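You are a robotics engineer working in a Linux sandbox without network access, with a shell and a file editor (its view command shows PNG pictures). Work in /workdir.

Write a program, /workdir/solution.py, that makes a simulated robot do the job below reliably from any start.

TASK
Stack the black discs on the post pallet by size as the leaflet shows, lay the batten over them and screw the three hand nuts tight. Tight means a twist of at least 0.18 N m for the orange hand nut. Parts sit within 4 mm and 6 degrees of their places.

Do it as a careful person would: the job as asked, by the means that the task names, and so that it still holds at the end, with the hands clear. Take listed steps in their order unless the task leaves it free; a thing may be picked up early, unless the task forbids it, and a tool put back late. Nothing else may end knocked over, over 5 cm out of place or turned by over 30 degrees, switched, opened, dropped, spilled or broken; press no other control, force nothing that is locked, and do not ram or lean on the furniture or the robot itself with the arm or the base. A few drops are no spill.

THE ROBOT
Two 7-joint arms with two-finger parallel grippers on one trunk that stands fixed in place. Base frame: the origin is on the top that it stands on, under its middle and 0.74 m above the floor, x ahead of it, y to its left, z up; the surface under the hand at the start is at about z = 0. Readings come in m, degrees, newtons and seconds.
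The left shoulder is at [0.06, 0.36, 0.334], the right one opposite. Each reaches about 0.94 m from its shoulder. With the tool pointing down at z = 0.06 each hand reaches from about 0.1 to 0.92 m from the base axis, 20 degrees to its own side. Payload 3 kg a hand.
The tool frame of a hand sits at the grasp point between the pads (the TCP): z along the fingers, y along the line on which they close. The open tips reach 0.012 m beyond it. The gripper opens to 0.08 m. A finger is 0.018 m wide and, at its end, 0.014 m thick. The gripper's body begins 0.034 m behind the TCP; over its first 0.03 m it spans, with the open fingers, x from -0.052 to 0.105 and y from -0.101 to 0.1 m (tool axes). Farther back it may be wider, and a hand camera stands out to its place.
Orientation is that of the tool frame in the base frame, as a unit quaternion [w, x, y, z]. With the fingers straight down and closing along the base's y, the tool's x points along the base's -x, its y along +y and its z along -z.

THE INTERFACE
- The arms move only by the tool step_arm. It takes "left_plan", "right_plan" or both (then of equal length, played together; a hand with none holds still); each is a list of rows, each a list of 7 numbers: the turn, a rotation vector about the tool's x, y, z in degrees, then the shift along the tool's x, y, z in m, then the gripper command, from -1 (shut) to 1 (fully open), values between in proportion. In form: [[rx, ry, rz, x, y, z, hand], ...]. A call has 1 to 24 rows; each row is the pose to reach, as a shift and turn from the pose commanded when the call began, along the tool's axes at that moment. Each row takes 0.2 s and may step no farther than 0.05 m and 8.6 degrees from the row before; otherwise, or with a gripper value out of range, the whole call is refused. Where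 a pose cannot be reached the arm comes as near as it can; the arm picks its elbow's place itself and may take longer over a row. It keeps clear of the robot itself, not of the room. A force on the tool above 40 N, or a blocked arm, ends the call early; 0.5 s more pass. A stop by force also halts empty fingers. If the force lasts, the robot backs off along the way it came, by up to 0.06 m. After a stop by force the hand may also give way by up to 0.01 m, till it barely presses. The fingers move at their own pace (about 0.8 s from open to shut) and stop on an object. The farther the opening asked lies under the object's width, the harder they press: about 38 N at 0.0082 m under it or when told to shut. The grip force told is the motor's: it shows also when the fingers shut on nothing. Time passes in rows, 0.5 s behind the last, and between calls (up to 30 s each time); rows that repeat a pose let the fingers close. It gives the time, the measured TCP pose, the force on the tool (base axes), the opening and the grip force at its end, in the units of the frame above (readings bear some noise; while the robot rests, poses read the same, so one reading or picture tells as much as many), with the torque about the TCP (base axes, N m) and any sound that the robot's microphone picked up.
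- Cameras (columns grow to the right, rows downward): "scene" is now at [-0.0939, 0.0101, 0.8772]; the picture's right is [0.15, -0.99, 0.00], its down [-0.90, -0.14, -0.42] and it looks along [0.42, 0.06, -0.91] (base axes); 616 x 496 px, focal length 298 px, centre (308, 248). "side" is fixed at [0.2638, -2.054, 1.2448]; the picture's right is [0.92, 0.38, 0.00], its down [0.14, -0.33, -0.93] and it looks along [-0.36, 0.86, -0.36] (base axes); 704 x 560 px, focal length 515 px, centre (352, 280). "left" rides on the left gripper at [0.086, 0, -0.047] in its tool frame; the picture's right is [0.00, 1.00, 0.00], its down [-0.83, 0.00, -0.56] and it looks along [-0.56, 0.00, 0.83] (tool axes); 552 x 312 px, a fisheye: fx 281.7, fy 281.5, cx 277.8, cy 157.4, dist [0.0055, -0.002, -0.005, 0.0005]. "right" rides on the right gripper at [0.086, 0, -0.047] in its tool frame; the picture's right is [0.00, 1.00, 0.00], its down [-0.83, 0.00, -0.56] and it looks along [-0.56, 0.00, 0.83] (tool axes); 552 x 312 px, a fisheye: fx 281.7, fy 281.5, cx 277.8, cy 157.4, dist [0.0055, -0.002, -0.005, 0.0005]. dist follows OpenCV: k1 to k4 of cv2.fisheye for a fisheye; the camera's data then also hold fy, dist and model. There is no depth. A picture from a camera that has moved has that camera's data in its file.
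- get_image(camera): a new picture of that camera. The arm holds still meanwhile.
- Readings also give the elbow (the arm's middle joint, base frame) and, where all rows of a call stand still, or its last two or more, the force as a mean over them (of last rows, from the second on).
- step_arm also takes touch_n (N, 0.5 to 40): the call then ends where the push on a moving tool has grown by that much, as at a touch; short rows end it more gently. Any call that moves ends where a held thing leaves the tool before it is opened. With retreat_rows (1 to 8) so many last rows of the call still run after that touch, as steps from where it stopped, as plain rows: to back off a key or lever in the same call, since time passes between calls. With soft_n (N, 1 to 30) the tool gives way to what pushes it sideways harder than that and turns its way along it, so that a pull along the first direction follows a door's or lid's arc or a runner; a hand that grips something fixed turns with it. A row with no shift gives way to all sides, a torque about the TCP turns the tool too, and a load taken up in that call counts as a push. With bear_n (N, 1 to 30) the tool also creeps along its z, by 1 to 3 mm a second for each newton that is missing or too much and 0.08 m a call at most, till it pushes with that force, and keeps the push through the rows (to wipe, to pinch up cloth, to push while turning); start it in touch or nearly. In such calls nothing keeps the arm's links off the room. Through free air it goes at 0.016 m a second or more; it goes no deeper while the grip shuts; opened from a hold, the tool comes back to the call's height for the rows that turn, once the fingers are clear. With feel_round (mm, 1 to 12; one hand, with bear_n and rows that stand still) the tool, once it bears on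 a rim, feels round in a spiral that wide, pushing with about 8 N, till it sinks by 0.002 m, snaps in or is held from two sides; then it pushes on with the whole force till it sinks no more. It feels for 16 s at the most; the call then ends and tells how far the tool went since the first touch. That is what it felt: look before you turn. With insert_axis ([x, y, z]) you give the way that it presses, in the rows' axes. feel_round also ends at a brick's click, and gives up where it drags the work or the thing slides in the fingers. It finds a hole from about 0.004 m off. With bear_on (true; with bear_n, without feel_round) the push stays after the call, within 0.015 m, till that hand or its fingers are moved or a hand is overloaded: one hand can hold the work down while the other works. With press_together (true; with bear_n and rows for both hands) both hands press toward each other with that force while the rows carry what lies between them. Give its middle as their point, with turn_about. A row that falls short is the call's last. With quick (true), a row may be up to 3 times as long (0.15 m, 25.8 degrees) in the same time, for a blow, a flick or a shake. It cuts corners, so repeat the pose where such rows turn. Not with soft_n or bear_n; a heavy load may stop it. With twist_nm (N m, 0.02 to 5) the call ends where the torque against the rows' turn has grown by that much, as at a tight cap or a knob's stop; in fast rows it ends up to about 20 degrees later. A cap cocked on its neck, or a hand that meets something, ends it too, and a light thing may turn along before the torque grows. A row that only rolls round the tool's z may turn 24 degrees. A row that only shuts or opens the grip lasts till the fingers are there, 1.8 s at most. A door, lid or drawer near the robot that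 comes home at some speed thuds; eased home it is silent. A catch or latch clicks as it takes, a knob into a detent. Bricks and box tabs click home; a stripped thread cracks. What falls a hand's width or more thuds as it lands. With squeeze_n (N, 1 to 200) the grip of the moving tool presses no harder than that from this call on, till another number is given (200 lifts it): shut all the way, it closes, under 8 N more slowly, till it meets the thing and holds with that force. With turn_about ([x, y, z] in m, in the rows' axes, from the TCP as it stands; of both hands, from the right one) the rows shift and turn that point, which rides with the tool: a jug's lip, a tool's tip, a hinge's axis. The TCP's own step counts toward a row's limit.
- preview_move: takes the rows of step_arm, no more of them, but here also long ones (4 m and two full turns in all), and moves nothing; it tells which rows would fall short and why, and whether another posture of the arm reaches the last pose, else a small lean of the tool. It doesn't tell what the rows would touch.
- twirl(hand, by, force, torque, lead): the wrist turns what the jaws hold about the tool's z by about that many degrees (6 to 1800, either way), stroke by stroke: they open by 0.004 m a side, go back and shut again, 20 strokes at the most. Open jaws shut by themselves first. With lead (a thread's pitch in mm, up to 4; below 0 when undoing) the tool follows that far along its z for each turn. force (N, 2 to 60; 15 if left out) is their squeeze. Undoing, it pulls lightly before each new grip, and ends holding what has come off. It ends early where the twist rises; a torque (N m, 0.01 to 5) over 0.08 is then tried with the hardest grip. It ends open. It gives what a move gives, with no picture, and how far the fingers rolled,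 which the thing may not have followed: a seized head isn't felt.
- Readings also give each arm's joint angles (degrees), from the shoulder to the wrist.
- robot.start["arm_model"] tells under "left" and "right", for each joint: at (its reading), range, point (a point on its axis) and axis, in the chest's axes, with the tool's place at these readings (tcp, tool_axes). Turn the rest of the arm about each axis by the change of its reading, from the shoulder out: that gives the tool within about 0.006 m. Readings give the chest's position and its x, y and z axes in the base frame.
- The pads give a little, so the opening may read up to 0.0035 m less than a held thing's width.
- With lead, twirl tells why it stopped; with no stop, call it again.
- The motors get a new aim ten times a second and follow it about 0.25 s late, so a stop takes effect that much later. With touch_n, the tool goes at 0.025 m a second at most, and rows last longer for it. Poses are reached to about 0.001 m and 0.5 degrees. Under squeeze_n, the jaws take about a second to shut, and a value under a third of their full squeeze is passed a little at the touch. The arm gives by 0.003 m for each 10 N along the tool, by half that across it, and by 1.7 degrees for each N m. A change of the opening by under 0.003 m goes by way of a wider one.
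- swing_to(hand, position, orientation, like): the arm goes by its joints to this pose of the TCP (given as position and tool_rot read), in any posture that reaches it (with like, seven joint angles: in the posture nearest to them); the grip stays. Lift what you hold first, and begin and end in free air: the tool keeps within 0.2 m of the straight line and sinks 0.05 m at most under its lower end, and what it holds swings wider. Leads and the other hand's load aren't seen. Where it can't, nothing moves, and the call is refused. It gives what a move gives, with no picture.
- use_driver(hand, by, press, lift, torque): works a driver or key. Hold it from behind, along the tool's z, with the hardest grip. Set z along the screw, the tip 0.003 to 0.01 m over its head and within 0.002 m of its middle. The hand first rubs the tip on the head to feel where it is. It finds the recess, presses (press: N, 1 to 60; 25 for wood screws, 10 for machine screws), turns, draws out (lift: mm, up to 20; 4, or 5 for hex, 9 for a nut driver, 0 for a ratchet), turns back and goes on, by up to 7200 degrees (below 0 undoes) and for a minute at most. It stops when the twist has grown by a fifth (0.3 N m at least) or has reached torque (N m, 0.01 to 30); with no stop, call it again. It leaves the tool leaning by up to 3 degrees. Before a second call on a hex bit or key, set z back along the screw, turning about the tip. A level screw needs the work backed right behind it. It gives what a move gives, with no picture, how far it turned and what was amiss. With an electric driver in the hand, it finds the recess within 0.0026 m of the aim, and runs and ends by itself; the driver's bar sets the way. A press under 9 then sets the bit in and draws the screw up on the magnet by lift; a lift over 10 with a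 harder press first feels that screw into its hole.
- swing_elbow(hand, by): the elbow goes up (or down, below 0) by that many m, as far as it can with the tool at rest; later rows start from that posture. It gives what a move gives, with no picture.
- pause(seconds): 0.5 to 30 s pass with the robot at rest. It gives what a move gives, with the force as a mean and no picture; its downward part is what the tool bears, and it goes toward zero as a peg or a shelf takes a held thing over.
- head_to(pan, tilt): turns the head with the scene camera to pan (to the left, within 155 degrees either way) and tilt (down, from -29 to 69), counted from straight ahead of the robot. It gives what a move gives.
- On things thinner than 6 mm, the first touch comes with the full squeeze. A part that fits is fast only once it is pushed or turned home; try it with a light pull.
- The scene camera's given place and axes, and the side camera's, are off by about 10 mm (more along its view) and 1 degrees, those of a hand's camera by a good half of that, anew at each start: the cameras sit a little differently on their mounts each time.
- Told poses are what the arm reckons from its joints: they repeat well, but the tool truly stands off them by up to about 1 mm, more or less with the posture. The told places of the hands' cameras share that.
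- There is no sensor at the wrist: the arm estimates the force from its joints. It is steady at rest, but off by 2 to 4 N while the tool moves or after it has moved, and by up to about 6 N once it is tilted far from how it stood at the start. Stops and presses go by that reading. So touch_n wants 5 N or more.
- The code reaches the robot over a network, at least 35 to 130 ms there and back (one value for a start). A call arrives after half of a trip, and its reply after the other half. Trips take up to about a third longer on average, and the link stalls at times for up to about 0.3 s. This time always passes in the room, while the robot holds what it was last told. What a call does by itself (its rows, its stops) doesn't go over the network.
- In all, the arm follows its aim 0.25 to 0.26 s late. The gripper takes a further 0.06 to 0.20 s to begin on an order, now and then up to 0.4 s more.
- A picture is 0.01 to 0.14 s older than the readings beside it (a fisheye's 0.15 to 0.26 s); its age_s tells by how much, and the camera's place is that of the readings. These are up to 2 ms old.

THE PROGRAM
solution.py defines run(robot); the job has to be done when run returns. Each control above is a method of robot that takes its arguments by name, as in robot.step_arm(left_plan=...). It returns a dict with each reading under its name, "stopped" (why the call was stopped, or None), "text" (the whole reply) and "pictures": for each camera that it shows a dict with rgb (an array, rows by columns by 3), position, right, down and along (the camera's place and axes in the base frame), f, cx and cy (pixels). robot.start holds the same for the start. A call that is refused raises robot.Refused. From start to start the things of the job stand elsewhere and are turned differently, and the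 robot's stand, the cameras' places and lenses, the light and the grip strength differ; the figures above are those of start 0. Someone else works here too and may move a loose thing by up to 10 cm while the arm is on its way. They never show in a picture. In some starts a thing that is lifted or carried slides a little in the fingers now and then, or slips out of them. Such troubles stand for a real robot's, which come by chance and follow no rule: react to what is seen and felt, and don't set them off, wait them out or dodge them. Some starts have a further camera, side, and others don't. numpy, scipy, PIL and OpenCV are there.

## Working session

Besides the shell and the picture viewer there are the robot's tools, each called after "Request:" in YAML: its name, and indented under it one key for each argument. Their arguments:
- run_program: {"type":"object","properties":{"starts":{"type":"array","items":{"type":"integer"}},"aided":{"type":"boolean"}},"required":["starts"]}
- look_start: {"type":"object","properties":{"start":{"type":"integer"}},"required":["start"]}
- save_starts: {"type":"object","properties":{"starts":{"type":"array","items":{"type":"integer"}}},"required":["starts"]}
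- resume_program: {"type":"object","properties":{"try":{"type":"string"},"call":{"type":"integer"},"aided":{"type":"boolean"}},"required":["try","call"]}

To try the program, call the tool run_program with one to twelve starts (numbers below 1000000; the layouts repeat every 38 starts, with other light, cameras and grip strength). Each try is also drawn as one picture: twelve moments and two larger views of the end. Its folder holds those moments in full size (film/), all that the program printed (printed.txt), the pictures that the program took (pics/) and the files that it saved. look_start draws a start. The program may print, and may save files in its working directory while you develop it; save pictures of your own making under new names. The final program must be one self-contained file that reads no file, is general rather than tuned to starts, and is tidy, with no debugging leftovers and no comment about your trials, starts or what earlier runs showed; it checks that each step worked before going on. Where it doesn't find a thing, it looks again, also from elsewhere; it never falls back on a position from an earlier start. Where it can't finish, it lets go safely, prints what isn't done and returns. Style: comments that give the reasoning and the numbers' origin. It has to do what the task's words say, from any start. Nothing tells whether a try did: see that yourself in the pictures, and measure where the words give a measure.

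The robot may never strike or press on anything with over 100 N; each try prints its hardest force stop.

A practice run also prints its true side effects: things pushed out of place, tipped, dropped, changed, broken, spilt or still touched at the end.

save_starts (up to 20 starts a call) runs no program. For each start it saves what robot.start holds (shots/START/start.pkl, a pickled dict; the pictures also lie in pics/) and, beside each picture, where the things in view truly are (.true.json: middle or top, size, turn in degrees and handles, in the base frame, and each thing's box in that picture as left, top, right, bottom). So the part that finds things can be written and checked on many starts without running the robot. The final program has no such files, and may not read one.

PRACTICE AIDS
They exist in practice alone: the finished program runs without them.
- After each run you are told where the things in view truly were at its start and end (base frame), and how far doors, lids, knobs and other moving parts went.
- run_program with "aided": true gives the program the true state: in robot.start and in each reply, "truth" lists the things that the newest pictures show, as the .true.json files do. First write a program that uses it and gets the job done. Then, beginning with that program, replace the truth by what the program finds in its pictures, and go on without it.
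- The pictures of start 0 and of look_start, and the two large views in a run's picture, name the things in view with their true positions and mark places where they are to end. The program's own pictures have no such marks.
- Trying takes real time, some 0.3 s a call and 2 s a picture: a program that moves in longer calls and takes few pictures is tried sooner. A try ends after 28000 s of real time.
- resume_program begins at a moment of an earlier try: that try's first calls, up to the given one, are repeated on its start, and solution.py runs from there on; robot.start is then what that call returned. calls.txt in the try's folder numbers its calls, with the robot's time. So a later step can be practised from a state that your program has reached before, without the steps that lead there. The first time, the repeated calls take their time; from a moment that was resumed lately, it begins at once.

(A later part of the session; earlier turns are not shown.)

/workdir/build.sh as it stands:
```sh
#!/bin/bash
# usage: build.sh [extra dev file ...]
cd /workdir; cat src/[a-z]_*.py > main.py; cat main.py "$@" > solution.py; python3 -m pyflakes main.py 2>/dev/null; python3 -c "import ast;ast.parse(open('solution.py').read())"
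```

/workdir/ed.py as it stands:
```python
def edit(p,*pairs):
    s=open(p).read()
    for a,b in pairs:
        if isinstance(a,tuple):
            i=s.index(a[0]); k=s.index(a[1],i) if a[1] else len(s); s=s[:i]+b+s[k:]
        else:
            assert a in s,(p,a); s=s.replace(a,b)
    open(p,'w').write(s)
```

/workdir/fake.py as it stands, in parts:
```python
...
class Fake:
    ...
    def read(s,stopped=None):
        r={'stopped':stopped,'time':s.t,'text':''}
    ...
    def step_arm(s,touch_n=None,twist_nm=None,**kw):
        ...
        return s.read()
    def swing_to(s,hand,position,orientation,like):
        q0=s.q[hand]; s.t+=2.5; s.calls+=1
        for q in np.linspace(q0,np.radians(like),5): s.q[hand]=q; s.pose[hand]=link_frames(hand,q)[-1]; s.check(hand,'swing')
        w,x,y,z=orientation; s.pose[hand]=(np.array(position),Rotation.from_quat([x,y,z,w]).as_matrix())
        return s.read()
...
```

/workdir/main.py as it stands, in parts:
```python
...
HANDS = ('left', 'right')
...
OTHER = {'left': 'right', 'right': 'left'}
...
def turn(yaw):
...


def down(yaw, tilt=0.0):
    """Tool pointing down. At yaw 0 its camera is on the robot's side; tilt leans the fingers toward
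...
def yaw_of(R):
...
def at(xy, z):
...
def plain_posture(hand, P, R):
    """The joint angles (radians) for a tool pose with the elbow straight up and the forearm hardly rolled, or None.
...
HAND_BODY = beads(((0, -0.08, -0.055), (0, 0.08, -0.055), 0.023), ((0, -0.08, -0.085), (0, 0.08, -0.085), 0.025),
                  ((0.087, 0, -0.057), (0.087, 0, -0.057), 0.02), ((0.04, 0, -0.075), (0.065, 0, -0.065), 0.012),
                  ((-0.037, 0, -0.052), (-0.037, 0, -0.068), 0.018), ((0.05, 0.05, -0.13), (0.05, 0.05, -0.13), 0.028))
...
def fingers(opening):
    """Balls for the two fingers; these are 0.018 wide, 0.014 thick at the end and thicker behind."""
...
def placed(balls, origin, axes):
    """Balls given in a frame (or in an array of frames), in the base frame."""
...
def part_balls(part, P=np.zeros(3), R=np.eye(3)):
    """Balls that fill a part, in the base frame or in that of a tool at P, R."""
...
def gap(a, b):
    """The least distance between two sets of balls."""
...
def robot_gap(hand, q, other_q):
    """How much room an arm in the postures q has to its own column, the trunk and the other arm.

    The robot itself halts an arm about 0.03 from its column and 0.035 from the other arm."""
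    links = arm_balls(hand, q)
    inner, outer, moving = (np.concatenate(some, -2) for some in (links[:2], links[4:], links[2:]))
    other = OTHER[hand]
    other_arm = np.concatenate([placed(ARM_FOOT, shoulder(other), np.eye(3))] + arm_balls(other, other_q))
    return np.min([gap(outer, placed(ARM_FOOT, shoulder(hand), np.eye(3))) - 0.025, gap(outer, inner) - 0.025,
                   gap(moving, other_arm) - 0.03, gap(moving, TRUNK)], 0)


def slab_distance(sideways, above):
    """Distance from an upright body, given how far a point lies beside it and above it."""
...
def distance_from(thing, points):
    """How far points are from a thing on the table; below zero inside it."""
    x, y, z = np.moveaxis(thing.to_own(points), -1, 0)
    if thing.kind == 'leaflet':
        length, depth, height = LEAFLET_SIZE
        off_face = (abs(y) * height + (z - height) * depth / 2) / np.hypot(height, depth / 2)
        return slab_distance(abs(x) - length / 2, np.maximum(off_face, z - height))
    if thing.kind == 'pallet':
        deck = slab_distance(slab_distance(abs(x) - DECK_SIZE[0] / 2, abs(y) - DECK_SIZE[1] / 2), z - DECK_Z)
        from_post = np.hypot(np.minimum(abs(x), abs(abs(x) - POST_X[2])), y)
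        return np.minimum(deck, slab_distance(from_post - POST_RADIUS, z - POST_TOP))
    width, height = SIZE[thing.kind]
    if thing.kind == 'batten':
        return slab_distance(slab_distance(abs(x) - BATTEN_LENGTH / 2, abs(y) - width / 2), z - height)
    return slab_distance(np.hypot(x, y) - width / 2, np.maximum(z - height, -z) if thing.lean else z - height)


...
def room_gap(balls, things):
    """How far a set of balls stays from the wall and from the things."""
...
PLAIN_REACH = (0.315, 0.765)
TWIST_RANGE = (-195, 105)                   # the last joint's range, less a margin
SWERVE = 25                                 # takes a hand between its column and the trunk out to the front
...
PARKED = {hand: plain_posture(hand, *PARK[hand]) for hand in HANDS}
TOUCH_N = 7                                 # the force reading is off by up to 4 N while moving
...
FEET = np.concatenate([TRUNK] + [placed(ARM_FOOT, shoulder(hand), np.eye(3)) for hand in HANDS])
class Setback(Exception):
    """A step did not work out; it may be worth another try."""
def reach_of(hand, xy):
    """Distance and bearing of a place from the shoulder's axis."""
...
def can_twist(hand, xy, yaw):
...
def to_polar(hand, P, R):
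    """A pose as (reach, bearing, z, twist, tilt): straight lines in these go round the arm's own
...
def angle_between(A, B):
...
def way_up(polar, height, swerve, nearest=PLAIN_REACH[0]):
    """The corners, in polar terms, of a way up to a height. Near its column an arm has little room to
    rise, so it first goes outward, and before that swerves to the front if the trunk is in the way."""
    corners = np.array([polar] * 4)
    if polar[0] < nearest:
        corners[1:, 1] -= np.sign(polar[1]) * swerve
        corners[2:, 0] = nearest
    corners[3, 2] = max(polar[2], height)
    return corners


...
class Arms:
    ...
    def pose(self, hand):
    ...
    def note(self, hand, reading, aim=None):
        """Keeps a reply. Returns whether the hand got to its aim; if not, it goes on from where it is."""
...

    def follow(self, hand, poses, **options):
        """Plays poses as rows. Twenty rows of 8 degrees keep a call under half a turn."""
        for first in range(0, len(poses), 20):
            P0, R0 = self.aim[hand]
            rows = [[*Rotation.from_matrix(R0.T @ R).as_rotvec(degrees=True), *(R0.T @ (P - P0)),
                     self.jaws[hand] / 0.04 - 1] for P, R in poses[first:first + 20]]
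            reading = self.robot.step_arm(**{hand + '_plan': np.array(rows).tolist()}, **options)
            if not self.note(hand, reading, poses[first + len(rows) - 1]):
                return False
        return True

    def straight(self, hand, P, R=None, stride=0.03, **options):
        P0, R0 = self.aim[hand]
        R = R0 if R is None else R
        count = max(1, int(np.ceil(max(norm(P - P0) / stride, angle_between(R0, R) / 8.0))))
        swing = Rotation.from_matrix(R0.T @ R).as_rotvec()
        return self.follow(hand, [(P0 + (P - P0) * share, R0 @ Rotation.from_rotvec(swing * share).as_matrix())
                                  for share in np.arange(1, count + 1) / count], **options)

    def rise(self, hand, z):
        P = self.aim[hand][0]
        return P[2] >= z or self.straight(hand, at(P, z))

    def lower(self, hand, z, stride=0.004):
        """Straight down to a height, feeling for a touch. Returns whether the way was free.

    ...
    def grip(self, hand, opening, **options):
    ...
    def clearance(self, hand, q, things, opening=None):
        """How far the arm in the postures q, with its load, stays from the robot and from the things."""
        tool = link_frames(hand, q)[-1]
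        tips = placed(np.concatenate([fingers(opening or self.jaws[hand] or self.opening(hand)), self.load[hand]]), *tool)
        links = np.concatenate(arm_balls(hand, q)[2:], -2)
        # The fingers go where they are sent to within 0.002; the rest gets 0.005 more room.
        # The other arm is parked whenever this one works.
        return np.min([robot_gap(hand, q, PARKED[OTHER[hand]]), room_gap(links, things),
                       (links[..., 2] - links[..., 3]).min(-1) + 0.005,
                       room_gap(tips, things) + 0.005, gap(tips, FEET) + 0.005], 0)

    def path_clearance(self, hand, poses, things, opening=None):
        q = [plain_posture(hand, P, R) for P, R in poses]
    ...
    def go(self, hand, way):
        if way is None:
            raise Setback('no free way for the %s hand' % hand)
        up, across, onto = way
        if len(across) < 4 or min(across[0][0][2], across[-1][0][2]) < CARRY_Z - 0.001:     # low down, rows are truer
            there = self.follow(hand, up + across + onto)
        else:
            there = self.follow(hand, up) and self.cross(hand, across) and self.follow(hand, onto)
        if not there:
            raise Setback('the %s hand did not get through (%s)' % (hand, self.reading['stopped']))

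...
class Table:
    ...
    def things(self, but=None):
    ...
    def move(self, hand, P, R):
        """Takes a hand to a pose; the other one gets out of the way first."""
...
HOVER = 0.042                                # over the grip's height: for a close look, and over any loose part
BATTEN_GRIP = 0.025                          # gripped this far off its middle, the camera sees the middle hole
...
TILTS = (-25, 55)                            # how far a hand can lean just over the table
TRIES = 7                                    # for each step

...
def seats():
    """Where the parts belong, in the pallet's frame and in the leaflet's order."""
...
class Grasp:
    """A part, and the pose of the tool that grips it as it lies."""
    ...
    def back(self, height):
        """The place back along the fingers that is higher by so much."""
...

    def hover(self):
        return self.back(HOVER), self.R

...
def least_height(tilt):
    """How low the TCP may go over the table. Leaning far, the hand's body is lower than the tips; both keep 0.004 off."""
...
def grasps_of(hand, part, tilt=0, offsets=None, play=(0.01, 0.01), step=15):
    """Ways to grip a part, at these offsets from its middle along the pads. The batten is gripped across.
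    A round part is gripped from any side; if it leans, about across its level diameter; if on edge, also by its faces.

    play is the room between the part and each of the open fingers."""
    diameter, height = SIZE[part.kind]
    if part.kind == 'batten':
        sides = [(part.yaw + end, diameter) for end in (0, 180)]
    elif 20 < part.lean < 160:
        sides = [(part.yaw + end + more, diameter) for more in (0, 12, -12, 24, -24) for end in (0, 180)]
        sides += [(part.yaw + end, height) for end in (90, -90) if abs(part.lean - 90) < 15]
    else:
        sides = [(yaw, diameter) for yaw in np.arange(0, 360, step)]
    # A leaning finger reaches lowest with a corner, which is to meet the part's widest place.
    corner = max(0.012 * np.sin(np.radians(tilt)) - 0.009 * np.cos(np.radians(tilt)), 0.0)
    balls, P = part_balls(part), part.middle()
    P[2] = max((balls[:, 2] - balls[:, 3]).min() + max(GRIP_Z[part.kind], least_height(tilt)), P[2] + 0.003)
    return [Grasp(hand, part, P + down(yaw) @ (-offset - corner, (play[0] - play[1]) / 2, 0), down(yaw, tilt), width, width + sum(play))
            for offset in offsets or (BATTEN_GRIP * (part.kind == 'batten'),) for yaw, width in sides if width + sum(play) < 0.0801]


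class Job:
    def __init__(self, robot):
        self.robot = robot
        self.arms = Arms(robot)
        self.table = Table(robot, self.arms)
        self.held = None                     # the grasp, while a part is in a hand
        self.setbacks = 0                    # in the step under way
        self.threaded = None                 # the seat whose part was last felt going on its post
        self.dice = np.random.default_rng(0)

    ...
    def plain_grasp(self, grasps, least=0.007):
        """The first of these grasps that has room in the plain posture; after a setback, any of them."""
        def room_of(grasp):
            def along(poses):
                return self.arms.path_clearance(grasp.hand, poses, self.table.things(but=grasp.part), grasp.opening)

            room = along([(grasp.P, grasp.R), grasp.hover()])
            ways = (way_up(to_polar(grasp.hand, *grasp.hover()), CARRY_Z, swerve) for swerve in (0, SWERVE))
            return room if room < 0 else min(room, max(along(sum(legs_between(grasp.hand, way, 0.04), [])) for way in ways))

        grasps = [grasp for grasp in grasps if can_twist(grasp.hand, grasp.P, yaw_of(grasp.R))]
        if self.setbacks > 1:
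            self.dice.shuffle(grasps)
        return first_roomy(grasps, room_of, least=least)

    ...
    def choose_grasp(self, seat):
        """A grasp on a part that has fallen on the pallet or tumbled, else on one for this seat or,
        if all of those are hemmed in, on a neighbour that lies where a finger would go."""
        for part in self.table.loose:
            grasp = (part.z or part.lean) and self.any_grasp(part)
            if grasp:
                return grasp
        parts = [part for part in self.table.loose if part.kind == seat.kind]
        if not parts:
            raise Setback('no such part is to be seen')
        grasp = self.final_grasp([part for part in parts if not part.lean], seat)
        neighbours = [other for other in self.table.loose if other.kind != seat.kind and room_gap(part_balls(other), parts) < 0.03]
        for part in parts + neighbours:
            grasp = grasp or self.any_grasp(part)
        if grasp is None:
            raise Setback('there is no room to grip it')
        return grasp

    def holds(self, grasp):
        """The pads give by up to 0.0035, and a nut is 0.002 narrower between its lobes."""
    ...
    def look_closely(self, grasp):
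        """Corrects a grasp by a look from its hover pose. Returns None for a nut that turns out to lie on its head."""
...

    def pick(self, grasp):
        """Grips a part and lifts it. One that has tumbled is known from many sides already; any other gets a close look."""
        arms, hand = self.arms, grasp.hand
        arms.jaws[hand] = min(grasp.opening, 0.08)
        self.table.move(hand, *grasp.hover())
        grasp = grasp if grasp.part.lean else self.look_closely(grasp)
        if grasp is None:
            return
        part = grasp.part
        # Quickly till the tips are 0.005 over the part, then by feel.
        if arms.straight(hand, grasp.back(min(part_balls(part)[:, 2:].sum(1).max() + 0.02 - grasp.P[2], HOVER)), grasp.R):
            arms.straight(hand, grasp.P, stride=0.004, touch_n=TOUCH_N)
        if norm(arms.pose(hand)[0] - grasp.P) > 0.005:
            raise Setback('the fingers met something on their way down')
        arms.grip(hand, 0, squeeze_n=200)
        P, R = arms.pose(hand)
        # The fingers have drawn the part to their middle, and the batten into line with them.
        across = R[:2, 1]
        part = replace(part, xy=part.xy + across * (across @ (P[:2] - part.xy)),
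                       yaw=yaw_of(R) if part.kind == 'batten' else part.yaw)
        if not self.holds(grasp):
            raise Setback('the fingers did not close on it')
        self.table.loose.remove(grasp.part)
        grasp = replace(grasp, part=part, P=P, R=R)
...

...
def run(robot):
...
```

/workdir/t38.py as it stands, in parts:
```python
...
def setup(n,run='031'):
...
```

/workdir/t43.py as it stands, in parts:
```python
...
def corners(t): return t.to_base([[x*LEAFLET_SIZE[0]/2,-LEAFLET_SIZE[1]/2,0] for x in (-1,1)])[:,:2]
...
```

```bash
cd /workdir && rm -rf src_bak3 && cp -r src src_bak3 && cat > e1.py <<'E'
from ed import edit
edit('src/b_arm.py',
 ("The robot itself halts an arm about 0.03 from its column and 0.035 from the other arm.","The robot itself halts an arm about 0.03 from its column and up to 0.045 from the other arm."),
 ("gap(moving, other_arm) - 0.03,","gap(moving, other_arm) - 0.04,"),
 ("        return slab_distance(abs(x) - length / 2, np.maximum(off_face, z - height))\n",
  "        return slab_distance(abs(x) - length / 2, np.maximum(off_face, z - height)) - 0.005      # found less exactly\n"))
edit('src/c_motion.py',
 (("    def follow(self, hand, poses, **options):","    def straight("),
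'''    def follow(self, hand, poses, ask=False, **options):
        """Plays poses as rows. Twenty rows of 8 degrees keep a call under half a turn.

        An arm that the robot halts at a column may not get away again, so for rows that lead there it can ask first."""
        for first in range(0, len(poses), 20):
            (P0, R0), run = self.aim[hand], poses[first:first + 20]
            rows = [[*Rotation.from_matrix(R0.T @ R).as_rotvec(degrees=True), *(R0.T @ (P - P0)),
                     self.jaws[hand] / 0.04 - 1] for P, R in run]
            plan = {hand + '_plan': np.array(rows).tolist()}
            near = min(reach_of(side, run[-1][0])[0] for side in HANDS) < NEAR_COLUMN
            if ask and near and hand + ' hand would fall short' in self.robot.preview_move(**plan):
                return False
            if not self.note(hand, self.robot.step_arm(**plan, **options), run[-1]):
                return False
        return True

'''),
 ("""        P = self.aim[hand][0]
        return P[2] >= z or self.straight(hand, at(P, z))
""","""        P = self.aim[hand][0]
        if P[2] < z:
            self.straight(hand, at(P, z), ask=True)
        return self.pose(hand)[0][2] > z - 0.01
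"""),
 ("TWIST_RANGE = (-195, 105) ","NEAR_COLUMN = 0.28                          # from here inward the hand's body may meet a column\nTWIST_RANGE = (-195, 105) "),
 ("        corners[1:, 1] -= np.sign(polar[1]) * swerve\n","        corners[1, 0] += 0.02 * (swerve > 0)\n        corners[1:, 1] -= np.sign(polar[1]) * swerve\n"),
 ("""        # The fingers go where they are sent to within 0.002; the rest gets 0.005 more room.
        # The other arm is parked whenever this one works.
        return np.min([robot_gap(hand, q, PARKED[OTHER[hand]]), room_gap(links, things),
                       (links[..., 2] - links[..., 3]).min(-1) + 0.005,
                       room_gap(tips, things) + 0.005, gap(tips, FEET) + 0.005], 0)
""","""        # The fingers go where they are sent to within 0.002; the rest gets 0.005 more room.
        # The other arm is parked whenever this one works.
        room = np.min([robot_gap(hand, q, PARKED[OTHER[hand]]), room_gap(links, things),
                       room_gap(tips, things) + 0.005, gap(tips, FEET) + 0.005], 0)
        # The table's height is known exactly, so 0.002 over it is as good as more.
        return np.where((links[..., 2] - links[..., 3]).min(-1) > 0.002, room, -1.0)
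"""),
 ("there = self.follow(hand, up + across + onto)","there = self.follow(hand, up + across + onto, ask=True)"),
 ("and self.follow(hand, onto)","and self.follow(hand, onto, ask=True)"),
)
edit('src/h_job.py',
 ("TRIES = 7                                    # for each step","TRIES = 10                                   # for each step"),
 ("    def hover(self):","""    def is_like(self, other):
        return self.hand == other.hand and norm(self.P - other.P) < 0.02 and angle_between(self.R, other.R) < 25

    def hover(self):"""),
 ("    return [Grasp(hand, part, P + down(yaw) @ (-offset - corner, (play[0] - play[1]) / 2, 0), down(yaw, tilt), width, width + sum(play))\n            for offset in offsets or (BATTEN_GRIP * (part.kind == 'batten'),) for yaw, width in sides if width + sum(play) < 0.0801]",
  "    aside, wider = (play[0] - play[1]) / 2, sum(play)\n    return [Grasp(hand, part, P + down(yaw) @ (-offset - corner, aside, 0), down(yaw, tilt), width, width + wider)\n            for offset in offsets or (BATTEN_GRIP * (part.kind == 'batten'),) for yaw, width in sides if width + wider < 0.0801]"),
 ("        self.setbacks = 0                    # in the step under way\n","        self.setbacks = 0                    # in the step under way\n        self.failed = []                     # grasps that the hand did not get into, since the last one that worked\n"),
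 ("        grasps = [grasp for grasp in grasps if can_twist(grasp.hand, grasp.P, yaw_of(grasp.R))]\n",
  "        grasps = [grasp for grasp in grasps\n                  if can_twist(grasp.hand, grasp.P, yaw_of(grasp.R)) and not any(map(grasp.is_like, self.failed))]\n"),
 ("        if grasp is None:\n            raise Setback('there is no room to grip it')","        if grasp is None:\n            self.failed = []\n            raise Setback('there is no room to grip it')"),
 (("    def pick(self, grasp):","        P, R = arms.pose(hand)\n        # The fingers have drawn"),
'''    def close_on(self, grasp):
        """Goes from the hover pose into a grasp and shuts the fingers. If that fails, it comes back the same way."""
        arms, hand = self.arms, grasp.hand
        # Quickly till the tips are 0.005 over the part, then by feel.
        over = grasp.back(min(part_balls(grasp.part)[:, 2:].sum(1).max() + 0.02 - grasp.P[2], HOVER))
        if arms.straight(hand, over, grasp.R, ask=True):
            arms.straight(hand, grasp.P, stride=0.004, ask=True, touch_n=TOUCH_N)
        there = norm(arms.pose(hand)[0] - grasp.P) < 0.005
        if there:
            arms.grip(hand, 0, squeeze_n=200)
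        if not (there and self.holds(grasp)):
            arms.grip(hand, grasp.opening)
            arms.straight(hand, *grasp.hover())
            raise Setback('the fingers did not close on it' if there else 'the fingers did not get down to it')

    def pick(self, grasp):
        """Grips a part and lifts it. One that has tumbled is known from many sides already; any other gets a close look."""
        arms, hand = self.arms, grasp.hand
        arms.jaws[hand] = min(grasp.opening, 0.08)
        self.failed.append(grasp)            # till it has worked
        self.table.move(hand, *grasp.hover())
        grasp = grasp if grasp.part.lean else self.look_closely(grasp)
        if grasp is None:
            return
        self.close_on(grasp)
        self.failed, part = [], grasp.part
'''),
 ("""        if not self.holds(grasp):
            raise Setback('the fingers did not close on it')
        self.table.loose.remove(grasp.part)""","        self.table.loose.remove(grasp.part)"),
)
edit('fake.py',("    def swing_to(s,","""    def preview_move(s,**kw):
        h='left' if 'left_plan' in kw else 'right'; P0,R0=s.pose[h]; s.ev.append('?') if os.environ.get('V') else 0
        for row in np.array(kw[h+'_plan']):
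            q=plain_posture(h,P0+R0@row[3:6],R0@Rotation.from_rotvec(row[:3],degrees=True).as_matrix())
            if q is None or robot_gap(h,q,s.q[OTHER[h]])<0.006: s.ev.append('NO'); return {h+' hand would fall short':1}
        return {}
    def swing_to(s,"""))
E
python3 e1.py && ./build.sh && python3 - <<'E'
from main import *
for t in range(-25,56,5):
    P=np.array([0.3,0.3,least_height(t)]); B=placed(HAND_BODY,P,down(0,t)); print(t,round((B[:,2]-B[:,3]).min(),4),end=' | ')
E
nproc; awk 'length>132' main.py | wc -l
```

```text
-25 0.0129 | -20 0.0218 | -15 0.0305 | -10 0.039 | -5 0.0472 | 0 0.048 | 5 0.0486 | 10 0.0448 | 15 0.0407 | 20 0.0362 | 25 0.0315 | 30 0.0265 | 35 0.0214 | 40 0.0161 | 45 0.0106 | 50 0.0052 | 55 0.0052 | 2
0
```

```bash
cd /workdir; cat > t49.py <<'E'
from t38 import *
for n,kind,xy in ((103,'medium',None),(106,'nut',None),(109,'medium',None)):
    j,T=setup(n,'032'); seat=[s for s in seats() if s.kind==kind][-1]
    print(n,[(p.xy) for p in T.loose if p.kind==kind])
    for k in range(4):
        t0=time.time()
        try: g=j.choose_grasp(seat)
        except Setback as e: print('  ',e); break
        q=plain_posture(g.hand,g.P,g.R)
        print('  ',g.hand,g.part.kind,g.part.xy,to_polar(g.hand,g.P,g.R).round(2),g.final,'open %.3f'%g.opening,'room %.3f robot %.3f'%(j.arms.path_clearance(g.hand,[(g.P,g.R)],T.things(but=g.part),g.opening),robot_gap(g.hand,q,PARKED[OTHER[g.hand]])),'%.1fs'%(time.time()-t0))
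        j.failed.append(g)
E
python3 t49.py; (T=7 python3 fake.py 1 2 $(seq 0 2 37) > f0.txt 2>&1 &) ; T=7 python3 fake.py 1 2 $(seq 1 2 37) > f1.txt 2>&1; sleep 20; cat f0.txt f1.txt | cut -c1-60,100-330 | sort -n
```

```text
103 [array([ 0.1762, -0.2545])]
   left medium [ 0.1762 -0.2545] [  0.63 -79.29   0.02 -85.71 -25.  ] False open 0.070 room 0.015 robot 0.022 0.8s
   left medium [ 0.1762 -0.2545] [  0.63 -79.29   0.02 -25.71 -15.  ] False open 0.070 room 0.013 robot 0.013 0.7s
   left medium [ 0.1762 -0.2545] [  0.63 -79.29   0.02 -55.71 -15.  ] False open 0.070 room 0.009 robot 0.009 0.5s
   right medium [ 0.1762 -0.2545] [ 0.16 42.03  0.02 42.03 40.  ] False open 0.070 room 0.030 robot 0.030 0.6s
106 [array([0.1024, 0.2354])]
   left nut [0.1024 0.2354] [  0.14 -70.82   0.02  10.82  55.  ] False open 0.051 room 0.027 robot 0.027 1.3s
   left nut [0.1024 0.2354] [  0.14 -71.84   0.02 -18.16  55.  ] False open 0.051 room 0.019 robot 0.019 1.2s
   left nut [0.1024 0.2354] [  0.13 -70.25   0.02  40.25  50.  ] False open 0.051 room 0.019 robot 0.019 1.1s
   there is no room to grip it
109 [array([0.2807, 0.4535]), array([ 0.1513, -0.2681]), array([ 0.475 , -0.1362])]
   left medium [0.2807 0.4535] [ 0.24 22.96  0.02  7.04 15.  ] False open 0.070 room 0.028 robot 0.046 0.5s
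   left medium [0.2807 0.4535] [ 0.24 22.96  0.02 37.04 15.  ] False open 0.070 room 0.043 robot 0.043 0.5s
   left medium [0.2807 0.4535] [   0.24   22.96    0.02 -172.96  -15.  ] False open 0.070 room 0.028 robot 0.046 0.5s
   left medium [0.2807 0.4535] [   0.24   22.96    0.02 -142.96  -15.  ] False open 0.070 room 0.043 robot 0.043 0.5s
0 sim 1089 calls 506 pics 101 cpu 24 on 16 [2200 2200 2200] .018] lL45 DROP mL0 mR15 MOVE-p DROP sL15 nR30 | medium disc 2: it slipped from fingers / small disc 3: right hand did not get through (lost) / Done.
1 sim 1038 calls 480 pics 87 cpu 22 on 16 [2200 2200 2200] r  0.018] lR-25 mL15 DROP bL0 nR30 | small disc 4: right hand did not get through (lost) / Done.
2 sim 928 calls 431 pics 77 cpu 15 on 16 [2200 2200 2200] ro018] lL30 mL0 mL0 nL45 | Done.
3 sim 1042 calls 489 pics 99 cpu 19 on 16 [2200 2200 2200] r 0.018] lL30 mL15 sR0 DROP sL15 DROP nL15 | small disc 5: it slipped from fingers / nut on large post: right hand did not get through (lost) / Done.
4 sim 946 calls 437 pics 85 cpu 18 on 16 [2200 2200 2200] ro014] lL15 DROP nL30 | small disc 1: right hand did not get through (lost) / Done.
5 sim 997 calls 465 pics 78 cpu 21 on 16 [2200 2200 2200] ro] MOVE-m lR-25 lL-25 mR0 sR15 nL15 | Done.
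6 sim 1007 calls 466 pics 87 cpu 20 on 16 [2200 2200 2200] r093] DROP lL30 mL0 sR30 nL30 | large disc 2: left hand did not get through (lost) / Done.
7 sim 962 calls 443 pics 94 cpu 16 on 16 [2200 2200 2200] ro33] lL0 DROP DROP | medium disc 3: left hand did not get through (lost) / small disc 1: left hand did not get through (lost) / Done.
8 sim 914 calls 417 pics 86 cpu 18 on 16 [2200 2200 2200] ro16] MOVE-s MOVE-p lL30 mL15 | small disc 2: it is no longer where it was / Done.
9 sim 1045 calls 474 pics 96 cpu 25 on 16 [2200 2200 2200] r 0.023] lL55 MOVE-n mL15 mR50 MOVE-n | nut on medium post: it is no longer where it was / nut on small post: it is no longer where it was / Done.
10 sim 1008 calls 466 pics 87 cpu 21 on 16 [2200 2200 2200] 6  0.018] lR0 DROP mR40 nR30 nL-25 | medium disc 3: right hand did not get through (lost) / Done.
11 sim 932 calls 430 pics 85 cpu 18 on 16 [2200 2200 2200] r02 ] DROP lR-15 | large disc 1: it slipped from fingers / Done.
12 sim 1272 calls 598 pics 83 cpu 38 on 16 [2200 2200 2200] 0.018] lL0 lL15 mL15 mL0 mR15 sL15 bR30 nL55 nR-15 nR-25 | Done.
13 sim 870 calls 402 pics 75 cpu 19 on 16 [2200 2200 2200] r 0.016] mR15 nR30 | Done.
14 sim 869 calls 401 pics 75 cpu 18 on 16 [2200 2200 2200] r.02 ] lL45 nL30 | Done.
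15 sim 873 calls 406 pics 76 cpu 16 on 16 [2200 2200 2200] r  0.017] lL30 nL15 nL15 | Done.
16 sim 972 calls 453 pics 77 cpu 25 on 16 [2200 2200 2200] r.018] lL40 mL15 nR-15 nR55 | Done.
17 sim 922 calls 428 pics 76 cpu 18 on 16 [2200 2200 2200] r  0.017] lL45 sL0 nL30 | Done.
18 sim 1039 calls 477 pics 97 cpu 17 on 16 [2200 2200 2200] .02 ] DROP DROP lL50 nL15 | large disc 2: it slipped from fingers / large disc 2: it slipped from fingers / Done.
19 sim 917 calls 422 pics 75 cpu 18 on 16 [2200 2200 2200] r.018] lL30 nL30 | Done.
20 sim 1085 calls 498 pics 97 cpu 27 on 16 [2200 2200 2200]   0.133] lL45 DROP mL55 mR15 DROP sL0 | medium disc 3: right hand did not get through (lost) / small disc 3: left hand did not get through (lost) / Done.
21 sim 1006 calls 468 pics 88 cpu 26 on 16 [2200 2200 2200] .016] lL40 DROP bL15 nL15 nL15 | small disc 4: it slipped from fingers / Done.
22 sim 1035 calls 481 pics 89 cpu 22 on 16 [2200 2200 2200] .02 ] DROP lL30 mL-25 sL0 nL30 nR-25 | large disc 1: it slipped from fingers / Done.
23 sim 878 calls 405 pics 75 cpu 21 on 16 [2200 2200 2200] r.014] lL30 bL0 | Done.
24 sim 1097 calls 502 pics 87 cpu 25 on 16 [2200 2200 2200] 0.014] lL30 mL30 MOVE-n sL15 nL55 | nut on medium post: it is no longer where it was / Done.
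25 sim 961 calls 447 pics 88 cpu 22 on 16 [2200 2200 2200] r06 ] mL15 DROP bL30 nL40 nL15 | small disc 5: it slipped from fingers / Done.
26 sim 1193 calls 560 pics 91 cpu 32 on 16 [2200 2200 2200]   0.014] DROP lL40 mL15 mR0 mR55 sR15 sR0 MOVE-p nR30 | large disc 2: it slipped from fingers / Done.
27 sim 892 calls 416 pics 76 cpu 18 on 16 [2200 2200 2200] r018] lL15 mL-25 nL30 | Done.
28 sim 962 calls 445 pics 88 cpu 20 on 16 [2200 2200 2200] r.014] lL15 mL15 nL30 nL15 DROP | nut on small post: it slipped from fingers / Done.
29 sim 923 calls 430 pics 77 cpu 22 on 16 [2200 2200 2200] r014] lL40 sL0 bR0 nL40 | Done.
30 sim 1079 calls 504 pics 97 cpu 21 on 16 [2200 2200 2200] 9  0.018] DROP lL30 DROP sR15 nL-25 nL55 | large disc 2: left hand did not get through (lost) / medium disc 3: right hand did not get through (lost) / Done.
31 sim 954 calls 445 pics 140 cpu 78 on 15 [] room 0.007 tip0 mL-25 DROP nL30 | large disc 1: it slipped from fingers / nut on large post: left hand did not get through (lost) / nut on small post: there is no room to grip it / nut on small post: there is no room to grip it / nut on small po
32 sim 812 calls 377 pics 111 cpu 63 on 12 [] room 0.011 lin5 mL-25 sR0 DROP | batten: it slipped from fingers / batten: there is no room to grip it / batten: there is no room to grip it / batten: there is no room to grip it / batten: there is no room to grip it / batten: there is no room t
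33 sim 1000 calls 463 pics 78 cpu 30 on 16 [2200 2200 2200] 0.062] lL30 mL15 mR55 sR30 sL30 | Done.
34 sim 965 calls 443 pics 86 cpu 25 on 16 [2200 2200 2200] r.021] DROP sL0 bR0 nR30 | large disc 3: left hand did not get through (lost) / Done.
35 sim 946 calls 442 pics 77 cpu 21 on 16 [2200 2200 2200] r 0.133] lL30 mL0 bL0 nR-25 | Done.
36 sim 969 calls 448 pics 87 cpu 24 on 16 [2200 2200 2200] r.024] lL15 sL15 DROP bR0 nL55 | batten: it slipped from fingers / Done.
37 sim 1023 calls 478 pics 89 cpu 28 on 16 [2200 2200 2200] .014] lL30 mL15 MOVE-b sL0 bR0 nL40 nL0 | batten: it is no longer where it was / Done.
```

```bash
cd /workdir && cat > t50.py <<'E'
import sys; sys.argv=sys.argv[:1]+sys.argv[1:]
exec(open('fake.py').read().split("if __name__")[0])
n,tr,seed=int(sys.argv[1]),float(sys.argv[2]),int(sys.argv[3])
F=Fake(n,tr,seed); J=[]
_i=Job.__init__
def init(s,r): _i(s,r); J.append(s)
Job.__init__=init
TRIES=3
run(F); j=J[0]; T=j.table
print(F.ev,T.pallet,T.leaflet)
for p in T.loose: print(p,[np.round(reach_of(h,p.xy),3) for h in HANDS],'leaf %.3f pal %.3f'%(room_gap(part_balls(p),[T.leaflet]),room_gap(part_balls(p),[T.pallet])))
pickle.dump([(t.kind,t.xy,t.yaw,t.z) for t in T.things()],open('case%d.pkl'%n,'wb'))
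E
python3 t50.py 31 1 2 | tail -6 | cut -c1-300 & python3 t50.py 32 1 2 | tail -8 | cut -c1-300; wait
```

```text
put on the batten: there is no room to grip it
put on the batten: there is no room to grip it
Not done: put on the batten, and the 9 steps after it.
['lR-15', 'mL-25', 'sR0', 'DROP'] Thing(kind='pallet', xy=array([ 0.405, -0.108]), yaw=np.float64(-84.61495182660742), z=0.0, lean=0.0) Thing(kind='leaflet', xy=array([ 0.645, -0.105]), yaw=np.float64(-90.0), z=0.0, lean=0.0)
Thing(kind='nut', xy=array([0.159, 0.065]), yaw=np.float64(-5.979611292836494), z=0.0, lean=0.0) [array([  0.311, -71.373]), array([ 0.436, 76.83 ])] leaf 0.348 pal 0.149
Thing(kind='nut', xy=array([ 0.245, -0.261]), yaw=np.float64(-10.112944353315154), z=0.0, lean=0.0) [array([  0.648, -73.412]), array([ 0.21 , 28.177])] leaf 0.268 pal 0.088
Thing(kind='nut', xy=array([ 0.213, -0.201]), yaw=np.float64(28.70580496168605), z=0.0, lean=0.0) [array([  0.581, -74.767]), array([ 0.221, 46.218])] leaf 0.298 pal 0.114
Thing(kind='batten', xy=array([ 0.502, -0.103]), yaw=np.float64(93.75146143646043), z=0.0, lean=0.0) [array([  0.64 , -46.325]), array([ 0.511, 30.207])] leaf 0.015 pal 0.005
put on the nut on the small post: there is no room to grip it
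put on the nut on the small post: there is no room to grip it
put on the nut on the small post: there is no room to grip it
Not done: put on the nut on the small post, and the 6 steps after it.
['DROP', 'lL30', 'mL-25', 'DROP', 'nL30'] Thing(kind='pallet', xy=array([0.413, 0.233]), yaw=np.float64(-98.9060136055852), z=0.0, lean=0.0) Thing(kind='leaflet', xy=array([0.653, 0.217]), yaw=np.float64(-89.5), z=0.0, lean=0.0)
Thing(kind='nut', xy=array([0.484, 0.394]), yaw=np.float64(33.56290100793668), z=0.0, lean=0.0) [array([0.425, 4.635]), array([ 0.865, 60.675])] leaf 0.050 pal 0.005
```

```bash
cd /workdir && ./build.sh dev_log.py dev_run.py
```

```text
(no output)
```

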